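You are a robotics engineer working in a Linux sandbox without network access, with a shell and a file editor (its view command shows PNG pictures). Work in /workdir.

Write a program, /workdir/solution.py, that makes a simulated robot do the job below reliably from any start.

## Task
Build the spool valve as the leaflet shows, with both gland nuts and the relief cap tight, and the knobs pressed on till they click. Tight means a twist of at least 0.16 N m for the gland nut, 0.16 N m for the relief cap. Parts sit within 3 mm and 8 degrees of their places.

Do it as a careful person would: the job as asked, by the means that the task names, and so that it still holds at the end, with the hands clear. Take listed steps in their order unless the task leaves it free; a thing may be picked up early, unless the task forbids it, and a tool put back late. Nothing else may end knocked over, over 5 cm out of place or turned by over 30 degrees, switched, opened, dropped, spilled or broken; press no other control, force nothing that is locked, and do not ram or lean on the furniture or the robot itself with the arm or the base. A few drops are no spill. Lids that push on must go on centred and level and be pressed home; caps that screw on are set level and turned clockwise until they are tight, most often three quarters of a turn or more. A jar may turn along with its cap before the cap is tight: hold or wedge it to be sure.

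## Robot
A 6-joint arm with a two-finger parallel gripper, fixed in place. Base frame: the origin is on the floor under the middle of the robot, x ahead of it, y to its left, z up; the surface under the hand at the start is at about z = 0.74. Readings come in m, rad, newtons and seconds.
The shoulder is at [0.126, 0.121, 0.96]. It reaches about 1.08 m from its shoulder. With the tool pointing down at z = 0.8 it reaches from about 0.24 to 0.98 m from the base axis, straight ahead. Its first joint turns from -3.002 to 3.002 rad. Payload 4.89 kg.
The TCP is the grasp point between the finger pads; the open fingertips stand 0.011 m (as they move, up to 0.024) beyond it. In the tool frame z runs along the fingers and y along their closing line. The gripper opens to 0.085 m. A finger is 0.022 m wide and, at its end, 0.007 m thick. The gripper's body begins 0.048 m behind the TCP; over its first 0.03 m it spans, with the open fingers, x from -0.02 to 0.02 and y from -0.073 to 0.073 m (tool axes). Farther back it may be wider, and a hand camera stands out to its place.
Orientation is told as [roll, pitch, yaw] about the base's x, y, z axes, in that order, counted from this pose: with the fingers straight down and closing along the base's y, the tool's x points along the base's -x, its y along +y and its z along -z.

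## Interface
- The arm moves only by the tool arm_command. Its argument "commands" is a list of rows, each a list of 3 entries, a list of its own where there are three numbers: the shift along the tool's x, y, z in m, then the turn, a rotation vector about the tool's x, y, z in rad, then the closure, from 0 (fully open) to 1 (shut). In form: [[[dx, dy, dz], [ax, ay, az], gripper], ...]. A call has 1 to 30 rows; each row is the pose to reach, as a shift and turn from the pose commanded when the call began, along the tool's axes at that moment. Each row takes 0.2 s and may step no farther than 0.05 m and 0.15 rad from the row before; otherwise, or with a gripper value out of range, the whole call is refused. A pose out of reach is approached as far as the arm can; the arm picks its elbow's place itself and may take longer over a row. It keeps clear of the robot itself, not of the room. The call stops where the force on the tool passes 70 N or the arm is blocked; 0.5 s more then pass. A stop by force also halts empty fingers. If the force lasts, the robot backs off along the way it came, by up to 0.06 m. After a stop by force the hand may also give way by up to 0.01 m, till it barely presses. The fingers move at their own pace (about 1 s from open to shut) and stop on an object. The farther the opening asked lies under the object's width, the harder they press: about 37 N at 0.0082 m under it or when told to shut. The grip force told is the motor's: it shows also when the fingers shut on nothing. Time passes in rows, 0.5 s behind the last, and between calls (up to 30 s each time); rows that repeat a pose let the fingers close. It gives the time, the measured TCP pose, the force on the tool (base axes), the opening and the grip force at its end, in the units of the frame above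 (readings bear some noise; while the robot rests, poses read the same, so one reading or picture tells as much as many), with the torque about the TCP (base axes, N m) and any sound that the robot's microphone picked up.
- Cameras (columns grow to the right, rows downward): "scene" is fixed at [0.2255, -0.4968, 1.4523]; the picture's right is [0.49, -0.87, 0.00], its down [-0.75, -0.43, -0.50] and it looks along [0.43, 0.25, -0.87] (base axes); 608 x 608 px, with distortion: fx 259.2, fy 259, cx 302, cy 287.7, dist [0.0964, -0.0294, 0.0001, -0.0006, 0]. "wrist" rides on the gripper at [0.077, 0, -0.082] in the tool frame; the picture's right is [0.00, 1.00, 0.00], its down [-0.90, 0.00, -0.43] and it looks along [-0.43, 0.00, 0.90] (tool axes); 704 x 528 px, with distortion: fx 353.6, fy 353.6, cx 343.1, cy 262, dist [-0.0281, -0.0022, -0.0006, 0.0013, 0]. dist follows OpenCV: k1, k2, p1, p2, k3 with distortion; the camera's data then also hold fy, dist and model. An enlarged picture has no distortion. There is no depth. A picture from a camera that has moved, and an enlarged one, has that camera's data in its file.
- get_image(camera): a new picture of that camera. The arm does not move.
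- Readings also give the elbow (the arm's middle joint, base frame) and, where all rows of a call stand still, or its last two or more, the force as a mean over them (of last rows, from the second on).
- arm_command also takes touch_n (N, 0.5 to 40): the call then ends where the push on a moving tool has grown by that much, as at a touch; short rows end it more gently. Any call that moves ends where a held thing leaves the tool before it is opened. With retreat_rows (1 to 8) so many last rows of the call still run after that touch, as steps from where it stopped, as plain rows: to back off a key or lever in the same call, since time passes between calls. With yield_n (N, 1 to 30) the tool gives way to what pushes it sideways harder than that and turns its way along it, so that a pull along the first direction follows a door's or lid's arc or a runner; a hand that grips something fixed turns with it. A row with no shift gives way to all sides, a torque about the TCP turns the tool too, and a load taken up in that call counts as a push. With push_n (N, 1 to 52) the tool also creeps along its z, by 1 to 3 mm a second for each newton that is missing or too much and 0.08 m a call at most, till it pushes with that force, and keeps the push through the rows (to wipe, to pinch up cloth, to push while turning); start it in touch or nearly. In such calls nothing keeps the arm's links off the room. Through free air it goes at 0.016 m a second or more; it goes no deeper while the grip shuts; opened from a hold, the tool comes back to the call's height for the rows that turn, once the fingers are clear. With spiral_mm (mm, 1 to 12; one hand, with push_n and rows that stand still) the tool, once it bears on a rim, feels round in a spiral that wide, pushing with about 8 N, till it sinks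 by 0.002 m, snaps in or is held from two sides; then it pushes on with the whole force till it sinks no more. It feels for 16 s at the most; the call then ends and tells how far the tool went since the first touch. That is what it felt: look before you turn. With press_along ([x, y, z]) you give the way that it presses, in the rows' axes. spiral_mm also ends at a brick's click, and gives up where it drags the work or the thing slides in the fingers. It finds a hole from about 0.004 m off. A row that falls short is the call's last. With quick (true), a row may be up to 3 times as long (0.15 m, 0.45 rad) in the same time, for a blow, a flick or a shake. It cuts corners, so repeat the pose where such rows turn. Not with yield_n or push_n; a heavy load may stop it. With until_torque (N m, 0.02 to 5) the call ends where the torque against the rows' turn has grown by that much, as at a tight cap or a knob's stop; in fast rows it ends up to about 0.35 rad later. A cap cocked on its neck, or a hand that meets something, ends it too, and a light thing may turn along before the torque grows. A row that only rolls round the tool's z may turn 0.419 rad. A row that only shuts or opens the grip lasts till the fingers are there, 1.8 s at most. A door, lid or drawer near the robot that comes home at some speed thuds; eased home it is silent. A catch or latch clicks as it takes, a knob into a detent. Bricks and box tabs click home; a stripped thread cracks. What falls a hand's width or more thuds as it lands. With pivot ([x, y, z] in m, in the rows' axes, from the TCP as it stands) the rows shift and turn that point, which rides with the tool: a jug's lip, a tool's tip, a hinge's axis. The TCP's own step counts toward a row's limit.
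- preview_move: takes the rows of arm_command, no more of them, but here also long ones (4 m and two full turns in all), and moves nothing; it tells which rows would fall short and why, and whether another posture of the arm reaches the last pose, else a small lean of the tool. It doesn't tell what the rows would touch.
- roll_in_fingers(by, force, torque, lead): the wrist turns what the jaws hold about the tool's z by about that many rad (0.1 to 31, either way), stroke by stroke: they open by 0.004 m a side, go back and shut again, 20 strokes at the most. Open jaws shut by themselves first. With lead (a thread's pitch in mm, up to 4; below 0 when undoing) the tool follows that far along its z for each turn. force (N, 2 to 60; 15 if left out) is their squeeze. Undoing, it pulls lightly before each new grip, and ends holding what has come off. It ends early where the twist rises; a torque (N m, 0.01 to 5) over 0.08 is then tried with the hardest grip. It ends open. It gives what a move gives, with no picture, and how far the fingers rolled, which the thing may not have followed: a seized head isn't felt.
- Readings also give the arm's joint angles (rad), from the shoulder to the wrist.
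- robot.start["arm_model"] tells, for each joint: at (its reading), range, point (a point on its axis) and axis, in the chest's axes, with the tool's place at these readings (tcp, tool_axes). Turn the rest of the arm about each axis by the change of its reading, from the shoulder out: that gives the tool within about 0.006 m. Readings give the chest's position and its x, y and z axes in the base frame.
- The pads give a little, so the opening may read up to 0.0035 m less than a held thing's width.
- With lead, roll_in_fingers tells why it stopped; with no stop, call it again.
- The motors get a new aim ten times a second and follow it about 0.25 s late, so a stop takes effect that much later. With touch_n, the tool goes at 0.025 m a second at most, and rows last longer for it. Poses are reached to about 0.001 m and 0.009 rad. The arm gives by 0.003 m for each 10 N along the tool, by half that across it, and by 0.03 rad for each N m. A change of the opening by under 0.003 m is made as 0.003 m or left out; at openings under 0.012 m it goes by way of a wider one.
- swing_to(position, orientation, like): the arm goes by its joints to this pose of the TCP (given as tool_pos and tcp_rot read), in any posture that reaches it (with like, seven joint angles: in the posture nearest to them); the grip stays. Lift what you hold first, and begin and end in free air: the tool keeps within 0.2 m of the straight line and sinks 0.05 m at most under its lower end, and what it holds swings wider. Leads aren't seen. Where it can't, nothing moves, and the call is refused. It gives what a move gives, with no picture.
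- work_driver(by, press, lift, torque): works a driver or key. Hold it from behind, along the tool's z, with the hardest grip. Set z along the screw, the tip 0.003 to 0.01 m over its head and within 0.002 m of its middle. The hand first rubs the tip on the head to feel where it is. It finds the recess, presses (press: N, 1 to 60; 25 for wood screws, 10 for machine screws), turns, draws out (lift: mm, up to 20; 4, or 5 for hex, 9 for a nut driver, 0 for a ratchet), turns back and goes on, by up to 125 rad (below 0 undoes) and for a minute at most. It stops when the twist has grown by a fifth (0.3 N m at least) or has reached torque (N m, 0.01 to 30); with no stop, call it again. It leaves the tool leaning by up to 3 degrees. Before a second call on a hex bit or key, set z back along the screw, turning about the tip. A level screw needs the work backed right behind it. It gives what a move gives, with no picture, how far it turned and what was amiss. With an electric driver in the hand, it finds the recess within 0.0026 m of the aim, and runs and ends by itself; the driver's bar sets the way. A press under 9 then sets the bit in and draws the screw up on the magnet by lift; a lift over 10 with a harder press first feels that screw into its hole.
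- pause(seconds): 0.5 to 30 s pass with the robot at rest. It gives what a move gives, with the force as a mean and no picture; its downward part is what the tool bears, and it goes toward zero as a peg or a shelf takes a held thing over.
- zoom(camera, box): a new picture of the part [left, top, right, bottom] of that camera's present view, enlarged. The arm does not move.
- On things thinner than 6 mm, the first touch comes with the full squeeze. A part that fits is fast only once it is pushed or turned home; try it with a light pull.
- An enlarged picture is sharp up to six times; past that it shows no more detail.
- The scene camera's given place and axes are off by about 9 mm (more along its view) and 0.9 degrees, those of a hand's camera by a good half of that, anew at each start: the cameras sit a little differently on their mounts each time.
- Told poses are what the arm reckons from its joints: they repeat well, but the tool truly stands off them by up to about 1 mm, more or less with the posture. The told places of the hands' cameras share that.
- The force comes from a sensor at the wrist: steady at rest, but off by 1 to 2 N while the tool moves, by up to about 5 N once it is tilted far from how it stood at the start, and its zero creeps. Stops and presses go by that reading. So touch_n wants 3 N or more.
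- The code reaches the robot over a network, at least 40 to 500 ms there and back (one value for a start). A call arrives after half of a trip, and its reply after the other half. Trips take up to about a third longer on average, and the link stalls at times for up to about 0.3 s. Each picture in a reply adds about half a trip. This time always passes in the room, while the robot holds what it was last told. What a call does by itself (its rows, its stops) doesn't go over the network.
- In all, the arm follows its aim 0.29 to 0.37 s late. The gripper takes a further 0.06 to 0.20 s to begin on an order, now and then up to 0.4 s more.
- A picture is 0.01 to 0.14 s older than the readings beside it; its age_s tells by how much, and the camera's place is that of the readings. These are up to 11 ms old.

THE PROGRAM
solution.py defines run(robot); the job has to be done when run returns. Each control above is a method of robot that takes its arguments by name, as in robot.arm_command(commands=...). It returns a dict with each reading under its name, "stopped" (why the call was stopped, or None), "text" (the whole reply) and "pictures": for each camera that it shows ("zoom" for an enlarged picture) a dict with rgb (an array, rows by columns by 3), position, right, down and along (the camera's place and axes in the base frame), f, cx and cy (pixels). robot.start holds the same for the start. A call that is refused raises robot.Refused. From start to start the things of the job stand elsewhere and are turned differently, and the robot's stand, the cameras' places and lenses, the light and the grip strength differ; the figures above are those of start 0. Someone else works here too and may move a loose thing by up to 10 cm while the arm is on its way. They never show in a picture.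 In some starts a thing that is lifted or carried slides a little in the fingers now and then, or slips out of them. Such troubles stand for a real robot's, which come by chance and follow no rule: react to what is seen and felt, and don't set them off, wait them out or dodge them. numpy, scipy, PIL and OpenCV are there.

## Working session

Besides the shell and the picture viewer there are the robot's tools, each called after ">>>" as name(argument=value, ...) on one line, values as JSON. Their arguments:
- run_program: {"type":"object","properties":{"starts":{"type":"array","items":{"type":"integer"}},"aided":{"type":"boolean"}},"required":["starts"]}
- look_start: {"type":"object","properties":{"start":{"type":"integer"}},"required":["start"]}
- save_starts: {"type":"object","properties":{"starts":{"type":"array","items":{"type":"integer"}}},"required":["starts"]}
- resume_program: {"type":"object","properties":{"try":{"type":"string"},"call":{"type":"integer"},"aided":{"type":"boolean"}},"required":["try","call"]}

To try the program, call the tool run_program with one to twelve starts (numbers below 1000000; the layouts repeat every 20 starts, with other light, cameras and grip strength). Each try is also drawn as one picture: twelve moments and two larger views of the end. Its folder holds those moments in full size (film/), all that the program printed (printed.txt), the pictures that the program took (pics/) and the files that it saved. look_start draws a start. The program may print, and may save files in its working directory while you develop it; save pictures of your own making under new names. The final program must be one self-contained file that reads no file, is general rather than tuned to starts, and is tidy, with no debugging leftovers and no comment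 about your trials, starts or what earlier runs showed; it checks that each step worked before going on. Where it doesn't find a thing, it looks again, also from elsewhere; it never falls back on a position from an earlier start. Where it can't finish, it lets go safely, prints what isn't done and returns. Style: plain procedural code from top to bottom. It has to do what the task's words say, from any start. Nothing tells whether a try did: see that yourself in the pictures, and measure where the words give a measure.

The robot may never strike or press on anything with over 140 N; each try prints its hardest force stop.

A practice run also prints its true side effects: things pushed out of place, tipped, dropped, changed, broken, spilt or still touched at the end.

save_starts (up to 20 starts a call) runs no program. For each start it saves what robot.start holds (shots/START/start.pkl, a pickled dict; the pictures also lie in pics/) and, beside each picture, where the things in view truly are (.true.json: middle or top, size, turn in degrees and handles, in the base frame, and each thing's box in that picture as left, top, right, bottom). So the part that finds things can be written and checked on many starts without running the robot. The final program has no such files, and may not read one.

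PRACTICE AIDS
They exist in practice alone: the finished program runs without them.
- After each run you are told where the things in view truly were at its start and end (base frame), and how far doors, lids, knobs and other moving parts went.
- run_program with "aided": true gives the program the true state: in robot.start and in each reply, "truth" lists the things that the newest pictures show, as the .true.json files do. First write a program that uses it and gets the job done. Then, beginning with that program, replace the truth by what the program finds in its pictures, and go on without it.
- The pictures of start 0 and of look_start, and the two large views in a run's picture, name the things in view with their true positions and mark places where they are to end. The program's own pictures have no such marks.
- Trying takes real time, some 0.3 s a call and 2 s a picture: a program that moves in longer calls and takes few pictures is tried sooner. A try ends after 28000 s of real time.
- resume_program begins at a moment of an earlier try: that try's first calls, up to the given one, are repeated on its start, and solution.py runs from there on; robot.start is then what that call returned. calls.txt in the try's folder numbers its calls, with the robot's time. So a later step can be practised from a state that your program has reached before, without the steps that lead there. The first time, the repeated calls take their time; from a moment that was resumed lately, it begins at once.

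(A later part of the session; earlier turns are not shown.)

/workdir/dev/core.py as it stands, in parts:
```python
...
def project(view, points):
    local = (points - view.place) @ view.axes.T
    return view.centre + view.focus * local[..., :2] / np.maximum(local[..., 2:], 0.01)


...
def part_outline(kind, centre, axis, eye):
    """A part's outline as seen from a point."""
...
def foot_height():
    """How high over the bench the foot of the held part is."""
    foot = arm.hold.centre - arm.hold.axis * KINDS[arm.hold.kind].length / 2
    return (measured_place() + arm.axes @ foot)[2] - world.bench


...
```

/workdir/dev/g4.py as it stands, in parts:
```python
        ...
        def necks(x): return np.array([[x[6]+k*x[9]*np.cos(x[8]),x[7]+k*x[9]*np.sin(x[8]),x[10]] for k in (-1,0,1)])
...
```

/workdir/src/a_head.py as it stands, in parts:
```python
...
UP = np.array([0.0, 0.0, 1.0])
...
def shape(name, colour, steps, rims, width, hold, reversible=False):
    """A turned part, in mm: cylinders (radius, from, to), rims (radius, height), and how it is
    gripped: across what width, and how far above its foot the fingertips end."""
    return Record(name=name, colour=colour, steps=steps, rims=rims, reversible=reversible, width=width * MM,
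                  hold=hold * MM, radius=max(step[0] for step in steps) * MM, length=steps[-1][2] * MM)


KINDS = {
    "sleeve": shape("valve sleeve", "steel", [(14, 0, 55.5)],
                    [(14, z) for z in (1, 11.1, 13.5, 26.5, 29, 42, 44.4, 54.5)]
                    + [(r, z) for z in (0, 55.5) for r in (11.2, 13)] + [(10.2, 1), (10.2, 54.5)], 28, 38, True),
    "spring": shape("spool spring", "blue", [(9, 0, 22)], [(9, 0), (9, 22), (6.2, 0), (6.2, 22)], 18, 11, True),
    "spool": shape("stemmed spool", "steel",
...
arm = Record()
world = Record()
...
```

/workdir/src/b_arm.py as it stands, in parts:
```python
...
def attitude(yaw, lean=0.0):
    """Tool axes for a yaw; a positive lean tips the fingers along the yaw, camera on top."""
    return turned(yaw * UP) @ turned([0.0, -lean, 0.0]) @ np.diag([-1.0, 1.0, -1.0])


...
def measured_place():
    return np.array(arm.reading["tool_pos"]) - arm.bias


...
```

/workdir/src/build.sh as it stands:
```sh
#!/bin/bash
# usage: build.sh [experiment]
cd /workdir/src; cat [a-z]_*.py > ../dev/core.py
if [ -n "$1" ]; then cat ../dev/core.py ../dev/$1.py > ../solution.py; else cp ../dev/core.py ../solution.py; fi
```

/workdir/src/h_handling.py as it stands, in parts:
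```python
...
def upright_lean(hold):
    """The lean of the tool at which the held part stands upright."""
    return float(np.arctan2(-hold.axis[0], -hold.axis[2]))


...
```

```bash
cd /workdir; cat src/g_survey.py src/h_handling.py
```

```text
# ---------------------------------------------------------------- finding the loose parts

def bench_point(along, across):
    """A point of the bench: so far along the block from its middle, and so far behind it."""
    return world.block[:3] + along * heading(world.block[3]) + across * heading(world.facing)


def overview(point, leans=(-0.1, 0.1, -0.3, 0.3, 0.5, 0.7)):
    """A picture of the bench round a point from high above, as a list that is empty if none can be had."""
    arm.gap = FULL_GAP
    for lean in leans:
        for turn in (0.0, 0.5, -0.5):
            axes = attitude(world.facing + turn, lean)
            if travel(viewpoint(point, 0.42 / np.cos(0.16 + lean), axes, 0.285), axes):
                return [photo((135, 0, 551, 312))]
    return []


def note_parts(views, spots):
    """Replace what is known of the parts round some spots by what the views show there."""
    spots = np.array([spot for spot in spots if any(in_picture(view, project(view, spot), 0) for view in views)])
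    if not len(spots):
        return
    found = detect(views, {kind: count for kind, count in world.wanted.items() if count}, spots)
    kept = [part for part in world.parts if not any(overlap(part, new) for new in found)
            and (np.hypot(*(spots - part.centre).T[:2]).min() > 0.03 or not showing(views, part.kind, part.centre, part.axis))]
    for part in found:
        part.failures = 0
    world.parts = sorted(kept + found, key=lambda part: -part.score)
    for kind, count in world.wanted.items():
        for rank, part in enumerate(part for part in world.parts if part.kind == kind):
            part.sure = rank < count or part.score > 0.5


def survey(round_number, earlier=()):
    """Look over the bench; later rounds look from other places and farther out."""
    wider = 1 + 0.2 * round_number
    columns = np.linspace(-0.46, 0.46, 5 + round_number) * wider
    views = []
    for row, across in enumerate(np.linspace(-0.18, 0.18, 3 + round_number) * wider):
        for along in columns[::(-1) ** row]:
            views += overview(bench_point(along, across))
    if not views:
        raise Stuck("the bench could not be looked over")
    if round_number == 0 and earlier:
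        world.bench_colour = np.median(np.log(np.vstack([v.rgb[::8, ::8].reshape(-1, 3) for v in views]) + 8.0), axis=0)
    map_fixtures(views)
    seen, bare = colour_map(views, "bench", 0.0)
    world.open_space = cv2.distanceTransform((bare > 0.4 * seen).astype(np.uint8), cv2.DIST_L2, 5) * CELL
    note_parts(views + list(earlier), [bench_point(0.04 * i, 0.04 * j) for i in range(-19, 20) for j in range(-11, 11)])


def search_near(point):
    """Look again, from three sides, at the bench round a point."""
    point = np.r_[point[:2], world.bench]
    along, across = heading(world.block[3]), heading(world.facing)
    views = [view for offset in (-0.08 * along - 0.05 * across, 0.08 * along - 0.05 * across, 0.09 * across)
             for view in overview(point + offset)]
    note_parts(views, [point + 0.04 * (i * along + j * across) for i in range(-5, 6) for j in range(-4, 5)])


def next_part(kind, neck):
    """The part of a kind to go for; while none is known, the bench is looked over again."""
    for round_number in range(4):
        known = [part for part in world.parts if part.kind == kind and part.failures < 4]
        likely = [part for part in known if part.score > (0.4 if round_number == 0 else 0.25 / round_number)]
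        if likely:
            best = max(part.score for part in likely)
            return min((part for part in likely if part.score > 0.7 * best),
                       key=lambda part: flat_distance(part.centre, world.necks[neck]) + part.failures
                       - 0.5 * getattr(part, "placed", False))
        if round_number < 3:
            survey(round_number)
    raise Stuck(f"no {KINDS[kind].name} was found that the hand can take")


# ---------------------------------------------------------------- taking and setting down

def grasp_pose(part, grasp):
    """The tool's pose for a grasp; the pads' lowest corner stays just above the part's floor."""
    shape = KINDS[part.kind]
    floor = part.centre[2] - rest_height(part.kind, part.axis)
    if abs(part.axis[2]) > 0.7:
        axes = attitude(grasp.yaw, grasp.lean)
        anchor = np.r_[part.centre[:2], floor + (shape.hold if part.axis[2] > 0 else 3 * MM)]
    else:
        axes = attitude(np.arctan2(*part.axis[1::-1]) + grasp.yaw, grasp.lean)
        anchor = part.centre + part.axis * grasp.station - 0.009 * UP
    sideways = grasp.offset - 0.008 * np.clip(grasp.lean / 0.4, -1, 1)
    anchor[2] = max(anchor[2], floor + 2 * MM + (0.011 - abs(sideways)) * abs(np.sin(grasp.lean)))
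    return anchor - axes @ np.array([sideways, 0, tip_reach(shape.width)]), axes


def hold_of(part, place, axes):
    """A part's pose in the tool frame once the fingers have centred it."""
    axis = -UP if part.kind == "ball" else unit(axes.T @ part.axis * [1, 0, 1])
    if KINDS[part.kind].reversible and axis[2] > 0:
        axis = -axis
    return Record(kind=part.kind, centre=axes.T @ (part.centre - place) * [1, 0, 1], axis=axis)


def upright_lean(hold):
    """The lean of the tool at which the held part stands upright."""
    return float(np.arctan2(-hold.axis[0], -hold.axis[2]))


def fit_to_mount(hold):
    """Whether the hold is good enough to put the part into the valve."""
    shape = KINDS[hold.kind]
    if hold.kind == "ball":
        return True
    foot = hold.centre - hold.axis * shape.length / 2
    exact = hold.kind in ("nut", "cap", "knob")
    return abs(upright_lean(hold)) < (0.06 if exact else 0.2) and abs(hold.centre[0]) < (0.002 if exact else 0.008) \
        and foot[2] - tip_reach(shape.width) > min(shape.hold - 3 * MM, 0.012)


def grasp_options(part):
    """Grasps to consider, each with a cost that grows with the work it leaves to do."""
    shape = KINDS[part.kind]
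    options = []
    if abs(part.axis[2]) > 0.7:
        leans = (0, 0.2, -0.2, 0.35, -0.35, 0.5, 0.7, 0.9) if part.axis[2] > 0 else (0.9, 0.75, -0.6, 0, 0.4)
        for yaw in world.facing + np.arange(24) * np.pi / 12:
            for lean in leans:
                cost = 1.5 * (lean != 0) + abs(lean) if part.axis[2] > 0 else 3.0 * (abs(lean) < 0.5)
                options.append(Record(yaw=yaw, lean=lean, offset=0.0, station=0.0, cost=cost))
            for offset in (0.005, -0.005):
                options.append(Record(yaw=yaw, lean=0.0, offset=offset, station=0.0, cost=1.0 + 3 * (part.axis[2] < 0)))
        return options
    for yaw in (0.0, np.pi):
        for rank, share in enumerate((0.45, 0.3, 0.17, 0.05)):
            station = shape.length / 2 - share * min(shape.length, 0.06)
            for lean in (0.95, 0.8, 1.1, -0.5, -0.65, -0.8, 0.0, 0.25, -0.25, 0.5):
                from_top = np.cos(yaw) * lean < 0
                cost = 0.2 * rank + 0.5 * (lean < 0)
                if abs(lean) < 0.45 or lean == 0.5 or not (from_top or shape.reversible):
                    cost += 3.0 + abs(lean)
                for end in (1, -1) if shape.reversible else (1,):
                    options.append(Record(yaw=yaw, lean=lean, offset=0.0, station=end * station, cost=cost))
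    return options


def choose_grasp(part):
    """The cheapest roomy grasp after which the part can be mounted or set down again."""
    shape = KINDS[part.kind]
    fixed, loose = fixed_solids(), loose_solids(but=part)
    rated = []
    for grasp in grasp_options(part):
        place, axes = grasp_pose(part, grasp)
        if arm_points(hover_over(part, place), axes) is None:
            continue
        for margin in (0.007, 0.003):
            spheres = hand_spheres(shape.width, shape.width + 2 * margin)
            firm = room(place, axes, spheres, fixed)
            if firm < 1.5 * MM:
                continue
            space = min(firm + 0.003 * (firm > 0.005), room(place, axes, spheres, loose), 0.01)
            eye = wrist_camera(hover_over(part, place), axes).place
            cost = grasp.cost + 0.4 * (margin < 0.005) + 30 * (0.01 - space) + 1200 * max(0, 0.003 - space)
            cost += 2.5 * behind_block(part.centre, eye) + 0.05 * abs(wrist_roll(place, axes))
            cost += sum(2.0 for old in world.failed if flat_distance(old[0], part.centre) < 0.01
                        and angle_between(old[1][:, 0], axes[:, 0]) < 0.4)
            rated.append((cost, Record(**vars(grasp), opening=shape.width + 2 * margin), place, axes))
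    for _, grasp, place, axes in sorted(rated, key=lambda option: option[0])[:60]:
        hold = hold_of(part, place, axes)
        stands = abs(part.axis[2]) < 0.7 and grasp.cost < 3
        if fit_to_mount(hold) or choose_rest(hold, part.centre, part, only_upright=stands):
            return grasp
    return None


def hover_over(part, place):
    """The TCP's place for a last look, with the fingertips well above the part."""
    top = part.centre[2] + rest_height(part.kind, part.axis)
    return np.r_[place[:2], max(top + 0.045, place[2] + 0.05)]


def choose_rest(hold, near, but=None, only_upright=False):
    """The tool's pose that sets a held part down on a free spot, upright if the hand has room for that."""
    shape = KINDS[hold.kind]
    solids = fixed_solids() + loose_solids(but)
    spheres = hand_spheres(shape.width, shape.width + 0.012)
    spots = [bench_point(along, across) for along in np.arange(-0.4, 0.41, 0.04)
             for across in np.arange(-0.24, 0.15, 0.04)]
    spots = [spot for spot in spots if world.open_space[tuple(map_cells(spot))] > 0.035
             and 0.45 < flat_distance(spot, SHOULDER) < 0.8 and distances(solids[1:], spot)[0].min() > 0.05
             and all(flat_distance(spot, old[0]) > 0.03 for old in world.failed)]
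    spots.sort(key=lambda spot: flat_distance(spot, near) + flat_distance(spot, world.block))
    upright = upright_lean(hold)
    lying = upright - np.pi / 2 * np.sign(upright)
    for lean in (upright,) if only_upright else (upright, lying):
        axes = attitude(0.0, lean)
        height = world.bench + rest_height(hold.kind, axes @ hold.axis) - (axes @ hold.centre)[2]
        if (spheres[:, :3] @ axes[2] - spheres[:, 3]).min() + height < world.bench + 1.5 * MM:
            continue
        for spot in spots[:40]:
            bearing = np.arctan2(spot[1], spot[0] - SHOULDER[0])
            for turn in (0, 0.5, -0.5, 1.0, -1.0, 1.6, -1.6, 2.1, -2.1, 2.6, -2.6):
                axes = attitude(bearing + turn, lean)
                place = np.r_[(spot - axes @ hold.centre)[:2], height]
                top_away = lean != upright and not shape.reversible and (axes @ hold.axis) @ heading(bearing) > -0.4
                if not top_away and room(place, axes, spheres, solids[1:]) > 0.015 \
                        and arm_points(place + 0.08 * UP, axes) is not None and room(place, axes, spheres, solids[:1]) > 0:
                    return place, axes
    return None


def close_look(point):
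    """An enlarged picture of a point; it also tells the tool's pose better than a reading does."""
    view = photo_of(point, 0.12)
    arm.place, arm.axes = view.tool
    return view


def still_held():
    return arm.hold is not None and arm.reading["finger_gap"] > KINDS[arm.hold.kind].width - 0.006


def see_hold(spread):
    """The held part's pose in the tool frame as a picture shows it, and the score of that fit."""
    hold = arm.hold
    view = photo_of(arm.place + arm.axes @ hold.centre, 0.1)
    place, axes = view.tool

    def pose(values):
        return hold.centre + values[:3], turned([0, values[3], 0]) @ hold.axis

    def outline(values):
        centre, axis = pose(values)
        return part_outline(hold.kind, place + axes @ centre, axes @ axis, view.place)

    fits = []
    for shift, tilt in product(np.arange(-0.006, 0.0121, 0.003), (0.0, -0.15, 0.15)):
        guess = np.r_[0, 0, shift, tilt]
        fits.append((edge_score(blurred(view), outline(guess)), guess))
    guesses_to_refine = [np.zeros(4)] + [guess for _, guess in sorted(fits, key=lambda fit: -fit[0])[:3]]
    fits = [align(lambda v: [(view, outline(v))], guess, spread, np.geomspace(1.5 * MM, 0.25 * MM, 9))
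            for guess in guesses_to_refine]
    best = max(fits, key=lambda values: edge_score(view, outline(values)))
    centre, axis = pose(best)
    return Record(kind=hold.kind, centre=centre, axis=axis, score=edge_score(view, outline(best)))


def forget(part):
    world.parts = [other for other in world.parts if other is not part]


def lost_hold():
    """The part has left the fingers: get clear and look where it went."""
    where = arm.place
    arm.hold = None
    arm.robot.pause(seconds=2)
    search_near(where)


def pick_up(part):
    """Try to take a part; afterwards arm.hold tells whether the hand has it."""
    shape = KINDS[part.kind]
    part.failures += 1
    grasp = choose_grasp(part)
    if grasp is None:
        part.failures += 4
        return
    place, axes = grasp_pose(part, grasp)
    arm.gap = grasp.opening
    if not travel(hover_over(part, place), axes):
        world.failed.append((part.centre, axes))
        return
    set_gap(grasp.opening)
    seen = fit_part([close_look(part.centre)], part, 2 * MM)
    if seen.score < 0.33 or flat_distance(seen.centre, part.centre) > 0.004:
        world.failed.append((part.centre, axes))
        search_near(part.centre)
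        return
    part.centre, part.axis = seen.centre, seen.axis
    place, axes = grasp_pose(part, grasp)
    hover = arm.place[2]
    top = part.centre[2] + rest_height(part.kind, part.axis)
    above = np.r_[place[:2], max(top + 0.03, place[2] + 0.015)]
    if glide(above, axes) and lower(above[2] - place[2]):
        set_gap(shape.width - 0.009)
        if abs(arm.reading["finger_gap"] - shape.width + 0.0015) < 0.0035:
            arm.hold = hold_of(part, place, axes)
            arm.hold.seen = see_hold(np.array([0.003, 0.003, 0.003, 0.1]))
            forget(part)
            glide(np.r_[arm.place[:2], hover])
            return
        set_gap(grasp.opening)
    world.failed.append((part.centre, axes))
    glide(np.r_[arm.place[:2], hover])
    search_near(part.centre)


def check_hold():
    """See whether the part has slid in the fingers, and correct its pose if it has."""
    hold = arm.hold
    seen = see_hold(np.array([0.003, 0.003, 0.003, 0.1]))
    moved = (seen.centre - hold.seen.centre) * [1, 0, 1]
    tilted = upright_lean(seen) - upright_lean(hold.seen)
    sight = unit(hold.centre - CAMERA_PLACE)
    across = moved - sight * (moved @ sight)
    if seen.score > 0.25 and (np.linalg.norm(across) > 0.6 * MM or abs(tilted) > 0.04):
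        hold.centre, hold.seen = hold.centre + moved, seen
        if hold.kind != "ball":
            hold.axis = turned([0, tilted, 0]) @ hold.axis


def put_down():
    """Set the held part on a free spot of the bench."""
    hold = arm.hold
    pose = choose_rest(hold, arm.place)
    if pose is None:
        raise Stuck(f"there is no free spot to set the {KINDS[hold.kind].name} down")
    place, axes = pose
    if not travel(place + 0.03 * UP, axes):
        world.failed.append((place + axes @ hold.centre, axes))
        return
    check_hold()
    was_upright = abs((axes @ hold.axis)[2]) > 0.7
    lean = upright_lean(hold)
    lean -= 0 if was_upright else np.pi / 2 * np.sign(lean)
    axes = attitude(np.arctan2(axes[0, 1], -axes[1, 1]) + np.pi, lean)
    height = world.bench + rest_height(hold.kind, axes @ hold.axis) - (axes @ hold.centre)[2]
    glide(np.r_[place[:2], height + 0.012], axes)
    lower(0.016, 3.0)
    if not still_held():
        return
    glide(arm.place + 0.6 * MM * UP)
    centre, axis = arm.place + arm.axes @ hold.centre, UP if was_upright else unit(axes @ hold.axis * [1, 1, 0])
    centre[2] = world.bench + rest_height(hold.kind, axis)
    set_gap(KINDS[hold.kind].width + 0.012)
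    arm.hold = None
    part = Record(kind=hold.kind, centre=centre, axis=axis, score=0.7, failures=0, sure=True, placed=True)
    glide(hover_over(part, arm.place))
    world.parts.append(part)
```

```bash
cd /workdir; cat src/i_mount.py
```

```text
# ---------------------------------------------------------------- building the valve

def foot_height():
    """How high over the bench the foot of the held part is."""
    foot = arm.hold.centre - arm.hold.axis * KINDS[arm.hold.kind].length / 2
    return (measured_place() + arm.axes @ foot)[2] - world.bench


def over_neck(neck, yaw, height):
    """The tool's pose that holds the part upright over a neck with its foot at a height."""
    hold = arm.hold
    axes = attitude(yaw, upright_lean(hold))
    foot = hold.centre - hold.axis * KINDS[hold.kind].length / 2
    return np.r_[world.necks[neck, :2], world.bench + height] - axes @ foot, axes


def working_yaw(neck):
    """A yaw with the fingers closing across the block, and the wrist's roll far from its ends."""
    yaws = world.facing + np.array([np.pi / 2, -np.pi / 2])
    return min(yaws, key=lambda yaw: abs(wrist_roll(world.necks[neck] + 0.05 * UP, attitude(yaw))))


def enter(neck, entry, rest):
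    """Lower the held part into or onto its seat as far as the fingers allow; tell whether it went in."""
    shape, yaw = KINDS[arm.hold.kind], working_yaw(neck)
    if not travel(*over_neck(neck, yaw, entry + 0.02)) or not still_held():
        return False
    check_hold()
    if not fit_to_mount(arm.hold):
        return False
    arm.place, arm.axes = arm.pictured
    place, axes = over_neck(neck, yaw, entry + 0.005)
    glide(place, axes)
    pads = hand_spheres(shape.width, shape.width)
    lowest_tip = (place + pads[:, :3] @ axes.T)[:, 2].min() - world.bench
    over_stem = arm.hold.kind in ("nut", "cap", "knob")
    goal = rest if over_stem else max(rest, entry + 0.005 - (lowest_tip - NECK_TOP - 0.0012))
    for _ in range(3):
        free = lower(foot_height() - goal + (0.003 if goal == rest else 0))
        if not still_held():
            return False
        if free or foot_height() < goal + (0.0012 if over_stem else 0.002):
            return True
        push(6, spiral_mm=3)
        if foot_height() < goal + 0.002:
            return still_held()
    glide(np.r_[arm.place[:2], place[2] + 0.015])
    return False


def let_go():
    """Open the fingers a little and lift them clear of the valve."""
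    set_gap(KINDS[arm.hold.kind].width + 0.01)
    arm.hold = None
    glide(arm.place + 0.055 * UP)
    trust_reading()


def twist():
    return arm.reading["wrist_torque"][2]


def screw_on(neck):
    """Turn the held nut or cap clockwise, stroke by stroke, till it is tight; tell whether it is."""
    width, yaw = KINDS[arm.hold.kind].width, working_yaw(neck)
    start, total, angle = arm.place[2] - MM, 0.0, 0.0
    middle = arm.place.copy()

    def turn_to(target, **options):
        nonlocal total, angle
        height = start - PITCH * (total + target - angle) / (2 * np.pi)
        done = glide(np.r_[middle[:2], height], attitude(yaw - target), turn=0.2, **options)
        reached = target if done else -np.angle(np.exp(1j * (arm.reading["tcp_rot"][2] - yaw)))
        total, angle = total + reached - angle, reached
        return done

    def regrip():
        nonlocal angle
        set_gap(width + 0.008)
        middle[:2] = world.necks[neck, :2]
        angle = -0.8
        glide(np.r_[middle[:2], start - PITCH * total / (2 * np.pi)], attitude(yaw - angle), turn=0.4)
        slack = twist()
        set_gap(width - 0.009)
        return slack

    while total < 24:
        if turn_to(0.8, until_torque=0.12):
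            regrip()
        else:
            slack = regrip()
            while angle < 0.2 and still_held():
                turn_to(angle + 0.05)
                if abs(twist() - slack) > TIGHT:
                    return True
        if not still_held():
            return False
    return False


def press_down(top, forces):
    """Press on a top with the shut fingertips, harder and harder till it clicks; tell whether it did."""
    set_gap(0.0)
    glide(np.r_[arm.place[:2], world.bench + top + tip_reach(0.0) + 0.006])
    lower(0.015)
    clicked = False
    for force in forces:
        push(force)
        clicked = bool(arm.heard)
        if clicked:
            break
    glide(arm.place + 0.05 * UP)
    trust_reading()
    return clicked


def seen_height(kind, neck, expected):
    """How high over the bench a picture shows the foot of a mounted part, and the score of that fit."""
    shape = KINDS[kind]
    set_gap(FULL_GAP)
    base = np.r_[world.necks[neck, :2], world.bench + shape.length / 2]
    view = photo_of(base + (expected + shape.length / 2) * UP, 0.12)

    def outline(values):
        points, tangents, weights = part_outline(kind, base + values[0] * UP, UP, view.place)
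        return points, tangents, weights * (points[:, 2] > world.bench + NECK_TOP - 0.0015)

    def rate(values):
        response, weights = edge_response(view, outline(values))
        return weights @ response / max(weights.sum(), 40)

    heights = expected + np.arange(-0.024, 0.024, 0.0005)
    best = max(heights, key=lambda height: rate([height]))
    best = align(lambda v: [(view, outline(v))], [best], [0.002], [0.3 * MM] * 3)
    return best[0], rate(best)


def mount(kind, neck, entry, rest, home):
    """Fetch a part, put it in its place, and check that it is home."""
    shape = KINDS[kind]
    misses = 0
    for _ in range(30):
        if arm.hold is None:
            pick_up(next_part(kind, neck))
        elif not still_held():
            lost_hold()
        elif not fit_to_mount(arm.hold) or misses == 2:
            misses = 0
            put_down()
        elif enter(neck, entry, rest):
            break
        else:
            misses += 1
    else:
        raise Stuck(f"the {shape.name} could not be brought into its place")
    tight = screw_on(neck) if kind in ("nut", "cap") else True
    let_go()
    world.wanted[kind] -= 1
    if home + shape.length > NECK_TOP + MM:
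        world.mounted.append((neck, shape.width / 2, home + shape.length))
    if not tight:
        raise Stuck(f"the {shape.name} did not get tight")
    if kind == "knob" and not press_down(rest + shape.length, (20, 30, 38, 45, 52)):
        raise Stuck("the spool knob did not click")
    if home + shape.length > NECK_TOP - MM:
        seen_height(kind, neck, home)


def run(robot):
    arm.robot, arm.reading, arm.gap, arm.hold = robot, robot.start, FULL_GAP, None
    arm.bias, arm.biases = np.zeros(3), []
    trust_reading()
    world.mount, world.bench = np.zeros(6), BENCH
    world.floors, world.studs, world.guards, world.leaflet = [], [], [], []
    world.parts, world.mounted, world.failed = [], [], []
    world.wanted = {kind: len(necks) for kind, necks, *_ in STEPS}
    try:
        survey(0, calibrate(*find_block()))
        for kind, necks, *heights in STEPS:
            for neck in necks:
                mount(kind, neck, *np.array(heights) * MM)
        print("The valve is built.")
    except Stuck as trouble:
        print(f"Not done: {trouble}.")
```

```bash
cd /workdir; python3 - <<'EOF'
import re
p='src/h_handling.py'; s=open(p).read()
s=s.replace("sideways = grasp.offset - 0.008 * np.clip","sideways = grasp.offset + 0.008 * np.clip")
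s=s.replace("leans = (0, 0.2, -0.2, 0.35, -0.35, 0.5, 0.7, 0.9) if part.axis[2] > 0 else (0.9, 0.75, -0.6, 0, 0.4)",
 "leans = (0, 0.18, -0.18, 0.35, -0.35, 0.5, -0.5, 0.7, -0.7, -0.9) if part.axis[2] > 0 else (-0.9, -0.75, 0.6, 0)")
old=s[s.index("    for yaw in (0.0, np.pi):\n        for rank"):s.index("def choose_grasp")]
new='''    for yaw, lean in product((0.0, np.pi), (-0.95, -0.8, -1.1, 0.5, 0.65, 0.8, 0.0, 0.25, -0.25)):
        from_top = np.cos(yaw) * lean <= 0
        for rank, share in enumerate((0.45, 0.3, 0.17, 0.05)):
            station = (shape.length / 2 - share * min(shape.length, 0.06)) * (-1 if shape.reversible and not from_top else 1)
            cost = 0.2 * rank + 0.5 * (lean > 0)
            if abs(lean) < 0.45 or not (from_top or shape.reversible):
                cost += 3.0 + abs(lean)
            options.append(Record(yaw=yaw, lean=lean, offset=0.0, station=station, cost=cost))
    return options


'''
s=s.replace(old,new)
open(p,'w').write(s)
p='src/b_arm.py'; s=open(p).read()
s=s.replace("a positive lean tips the fingers along the yaw, camera on top.","a positive lean tips the fingers along the yaw, with the camera under them.")
open(p,'w').write(s)
EOF
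cat > dev/dbg.py <<'EOF'


# ================================================================ debugging wrapper
import time as _time, traceback as _tb
np.set_printoptions(precision=4, suppress=True, linewidth=200)
_D = Record(last=None, truth=[], n=0, calls=0, view=None, depth=0)
_NAMES = {}


class _Proxy:
    def __init__(self, robot):
        self._r = robot
    def __getattr__(self, name):
        a = getattr(self._r, name)
        if name in ("start", "Refused"):
            return a
        def call(**k):
            _D.calls += 1
            r = a(**k)
            _D.last = r
            if r.get("truth"):
                _D.truth = r["truth"]
            if r.get("stopped") and not ("touch_n" in k or "until_torque" in k or "push_n" in k):
                _log("!! STOP", r["stopped"], r["tool_pos"], r["contact_force"])
            if "out of reach" in r.get("text", ""):
                _log("!! REACH", r["tool_pos"], r["tcp_rot"], r["joint angles"])
            if r.get("heard"):
                _log("!! HEARD", r["heard"])
            return r
        return call


def _log(*a):
    t = _D.last.get("clock", 0) if _D.last else 0
    print("[%d %.0f]" % (_D.calls, t or 0), "  " * _D.depth, *a, flush=True)


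def _mm(v):
    return "(" + " ".join("%.1f" % (x * 1000) for x in np.ravel(v)) + ")"


def _near_truth(centre, name=None):
    c = [t for t in _D.truth if "centre" in t and (name is None or name in t["name"])]
    if not c:
        return ""
    t = min(c, key=lambda t: np.linalg.norm(np.array(t["centre"]) - centre))
    return "true[%s err %s tilt %s yaw %s]" % (t["name"], _mm(centre - np.array(t["centre"])), t.get("tilt"), t.get("yaw"))


def _show(tag, view, outlines):
    img = view.rgb.copy()
    for o in outlines:
        for p, w in zip(project(view, o[0]), o[2]):
            if w > 0:
                cv2.circle(img, (int(round(p[0])), int(round(p[1]))), 1, (255, 0, 255), -1)
    cv2.imwrite("v%03d_%s.jpg" % (_D.calls, tag.replace(" ", "")), img[..., ::-1], [cv2.IMWRITE_JPEG_QUALITY, 88])


def _part(p):
    return "%s %s ax %s s=%.2f" % (p.kind, _mm(p.centre), np.round(p.axis, 2), getattr(p, "score", -1))


def _wrap(name, before=None, after=None, nest=False):
    f = globals().get(name)
    if f is None:
        return
    def g(*a, **k):
        if before:
            before(*a, **k)
        _D.depth += nest
        t0 = _time.process_time()
        try:
            r = f(*a, **k)
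        finally:
            _D.depth -= nest
        _D.cpu = _time.process_time() - t0
        if after:
            after(r, *a, **k)
        return r
    globals()[name] = g


def _keep(r, *a, **k):
    _D.view = r


def _after_hold(r, *a, **k):
    place, axes = _D.view.tool
    c = place + axes @ r.centre
    _log("see_hold", _part(r), "lean %.3f" % upright_lean(r), "was", _mm(arm.hold.centre), "%.3f" % upright_lean(arm.hold),
         "gap %.1f" % (arm.reading["finger_gap"] * 1000), _near_truth(c, KINDS[r.kind].name))
    _show("hold_" + r.kind, _D.view, [part_outline(r.kind, c, axes @ r.axis, _D.view.place)])


def _after_fit(r, views, part, *a, **k):
    if len(views) == 1 and (a or k):
        _log("close fit", _part(r), "moved", _mm(r.centre - part.centre), _near_truth(r.centre, KINDS[r.kind].name))
        _show("close_" + r.kind, views[0], [part_outline(r.kind, r.centre, r.axis, views[0].place)])


def _after_notes(r, *a, **k):
    _log("parts (cpu %.0f):" % _D.cpu, "; ".join("%s %s%s %.2f%s" % (p.kind, _mm(p.centre), "" if p.axis[2] > 0.7 else "L" if p.axis[2] > -0.7 else "INV", p.score, "" if p.sure else "?") for p in world.parts if p.sure or p.score > 0.3))


def _after_height(r, kind, neck, expected, *a, **k):
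    _log("seen_height", kind, neck, "%.1f (want %.1f) s=%.2f" % (r[0] * 1000, expected * 1000, r[1]))
    base = np.r_[world.necks[neck, :2], world.bench + KINDS[kind].length / 2 + r[0]]
    _show("height_" + kind, _D.view, [part_outline(kind, base, UP, _D.view.place)])


def _force():
    r = arm.reading
    return "F %s T %s gap %.1f" % (np.round(r["contact_force"], 1), np.round(r["wrist_torque"], 3), r["finger_gap"] * 1000)


_wrap("photo", after=_keep)
_wrap("see_hold", after=_after_hold)
_wrap("fit_part", after=_after_fit)
_wrap("note_parts", after=_after_notes)
_wrap("seen_height", after=_after_height)
_wrap("calibrate", after=lambda r, *a: _log("calibrated", world.block, world.mount, "bias", _mm(arm.bias), len(r)))
_wrap("survey", before=lambda *a, **k: _log("SURVEY", a[0]), nest=True)
_wrap("search_near", before=lambda p, *a: _log("SEARCH near", _mm(p)), nest=True)
_wrap("mount", before=lambda *a: _log("MOUNT", a[0], a[1]), nest=True)
_wrap("pick_up", before=lambda p: _log("pick", _part(p)), after=lambda r, p: _log("picked" if arm.hold else "!! NOT PICKED", _force()), nest=True)
_wrap("choose_grasp", after=lambda r, p: _log("grasp", r and {k: round(float(v), 3) for k, v in vars(r).items()}, "cpu %.1f" % _D.cpu))
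_wrap("put_down", before=lambda *a: _log("put_down"), after=lambda r, *a: _log("put", _part(world.parts[-1]) if arm.hold is None else "!! NOT PUT"), nest=True)
_wrap("lost_hold", before=lambda *a: _log("!! LOST", _force()), nest=True)
_wrap("enter", after=lambda r, *a: _log("enter ->", r, _force(), "foot %.1f" % (foot_height() * 1000) if arm.hold else ""))
_wrap("lower", after=lambda r, *a, **k: _log("lower", _mm(a[0]), r, _force(), "z %.1f" % ((measured_place()[2] - world.bench) * 1000)))
_wrap("push", after=lambda r, *a, **k: _log("push", a, k, _force(), "z %.1f" % ((measured_place()[2] - world.bench) * 1000), arm.reading["stopped"] or ""))
_wrap("screw_on", after=lambda r, *a: _log("screw ->", r, _force()), nest=True)
_wrap("press_down", after=lambda r, *a: _log("press ->", r), nest=True)
_wrap("travel", after=lambda r, p, a: r or _log("travel refused", _mm(p)))
_core_run = run


def run(robot):
    try:
        _core_run(_Proxy(robot))
    except Exception:
        print(_tb.format_exc())
    _log("end")
EOF
src/build.sh dbg; python3 -c "import solution"
```

```text
(no output)
```

>>> run_program(starts=[11], aided=true)

```text
start 11: the program ran to its end; ended at 838 s after 473 calls; force stops 0; side effects: none; picture: runs/018_start11/film.png
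truly, at the start (base frame, m): valve sleeve middle [0.766, -0.554, 0.768], turned -18.0 degrees; spool spring middle [0.747, -0.215, 0.751], turned -55.0 degrees; stemmed spool middle [0.557, -0.339, 0.779], turned 24.0 degrees; valve sleeve middle [0.664, -0.517, 0.768], turned -149.0 degrees; spool spring middle [0.709, -0.287, 0.751], turned -128.0 degrees; stemmed spool middle [0.629, -0.238, 0.779], turned 175.0 degrees; steel ball middle [0.607, -0.32, 0.748], turned 54.0 degrees; relief spring middle [0.425, -0.46, 0.75], turned -166.0 degrees; bronze plunger middle [0.501, -0.383, 0.748], turned -71.0 degrees; gland nut middle [0.582, -0.612, 0.747], turned -102.0 degrees; spool knob middle [0.536, -0.71, 0.753], turned 28.0 degrees; gland nut middle [0.246, -0.673, 0.747], turned 132.0 degrees; spool knob middle [0.686, -0.59, 0.753], turned 35.0 degrees; relief cap middle [0.539, -0.427, 0.752], turned -58.0 degrees; spool board middle [0.852, -0.279, 0.746], turned -135.0 degrees
truly, at the end (base frame, m): stemmed spool middle [0.695, -0.387, 0.823], turned 118.0 degrees; stemmed spool middle [0.647, -0.435, 0.823], turned 73.0 degrees; gland nut middle [0.695, -0.387, 0.818], turned 10.0 degrees; spool knob middle [0.647, -0.435, 0.864], turned -36.0 degrees; gland nut middle [0.647, -0.435, 0.818], turned 43.0 degrees; spool knob middle [0.695, -0.387, 0.864], turned 123.0 degrees; relief cap middle [0.599, -0.483, 0.822], turned -124.0 degrees; relief board middle [0.476, -0.592, 0.746], turned -135.0 degrees; leaflet middle [0.859, -0.678, 0.873], turned -133.0 degrees
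7.0
[384 683]  MOUNT plunger 2
[384 683]    pick plunger (500.9 -383.5 748.4) ax [0. 0. 1.] s=0.68
[384 683]      grasp {'yaw': 11.522, 'lean': 0.0, 'offset': 0.0, 'station': 0.0, 'cost': 0.0, 'opening': 0.03} cpu 0.3
[387 0]      close fit plunger (501.2 -381.3 748.4) ax [0. 0. 1.] s=0.70 moved (0.3 2.2 0.0) true[bronze plunger err (0.2 1.7 0.4) tilt 0 yaw -71.0]
[389 691]      lower (15.0) True F [ 0.8  0.5 -0.3] T [-0.07  0.11  0.  ] gap 30.4 z 32.0
[391 0]      see_hold plunger (-0.9 0.6 26.0) ax [-0.01  0.   -1.  ] s=0.66 lean 0.007 was (0.0 0.0 24.5) -0.000 gap 15.6 true[bronze plunger err (0.7 0.2 -1.2) tilt 0 yaw -71.0]
[392 694]    picked F [ 0.2  0.3 -1.1] T [-0.05  0.02 -0.01] gap 15.6
[394 0]    see_hold plunger (-0.6 0.5 25.6) ax [-0.01  0.   -1.  ] s=0.68 lean 0.010 was (0.0 0.0 24.5) -0.000 gap 15.6 true[bronze plunger err (0.1 0.3 -1.3) tilt 0 yaw -145.0]
[396 700]    lower (12.0) False F [ 0.8  0.2 -1.4] T [-0.02  0.11 -0.03] gap 15.6 z 108.6
[397 706]    push (6,) {'spiral_mm': 3} F [ 1.1  0.9 -0.8] T [-0.04  0.04 -0.01] gap 15.6 z 100.7 stopped in row 3: it sank and bears again, or is held from two sides; the commanded pose is now the measured one
[397 706]    enter -> True F [ 1.1  0.9 -0.8] T [-0.04  0.04 -0.01] gap 15.6 foot 68.3
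[401 0]    seen_height plunger 2 65.9 (want 68.0) s=0.67
[401 0]  MOUNT cap 2
[401 0]    pick cap (538.8 -427.3 752.4) ax [0. 0. 1.] s=0.64
[401 0]      grasp {'yaw': 11.522, 'lean': 0.0, 'offset': 0.0, 'station': 0.0, 'cost': 0.0, 'opening': 0.046} cpu 0.3
[404 0]      close fit cap (539.2 -426.1 752.4) ax [0. 0. 1.] s=0.66 moved (0.4 1.2 0.0) true[relief cap err (0.2 0.9 0.4) tilt 0 yaw -58.0]
[406 720]      lower (22.5) True F [-0.1  0.   0.5] T [ 0.   -0.02  0.  ] gap 46.4 z 31.7
[408 0]      see_hold cap (-0.3 0.6 20.4) ax [ 0.  0. -1.] s=0.55 lean -0.005 was (0.0 0.0 19.5) -0.000 gap 32.0 true[relief cap err (0.3 1.5 -0.1) tilt 0 yaw -57.0]
[409 723]    picked F [ 0.3  0.3 -1.6] T [-0.05  0.02 -0.02] gap 32.0
[411 0]    see_hold cap (-0.5 0.6 20.6) ax [ 0.  0. -1.] s=0.53 lean -0.004 was (0.0 0.0 19.5) -0.000 gap 32.0 true[relief cap err (-0.1 0.6 -0.4) tilt 0 yaw -131.0]
[413 730]    lower (17.9) False F [ 1.  -0.1 -2.7] T [ 0.01  0.08 -0.01] gap 31.6 z 106.8
[413 730]    enter -> True F [ 1.  -0.1 -2.7] T [ 0.01  0.08 -0.01] gap 31.6 foot 75.3
[469 833]    screw -> True F [-0.1 -0.1 -1.2] T [0.   0.02 0.27] gap 31.6
[473 0]    seen_height cap 2 69.4 (want 70.5) s=0.61
The valve is built.
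[473 0]  end
```

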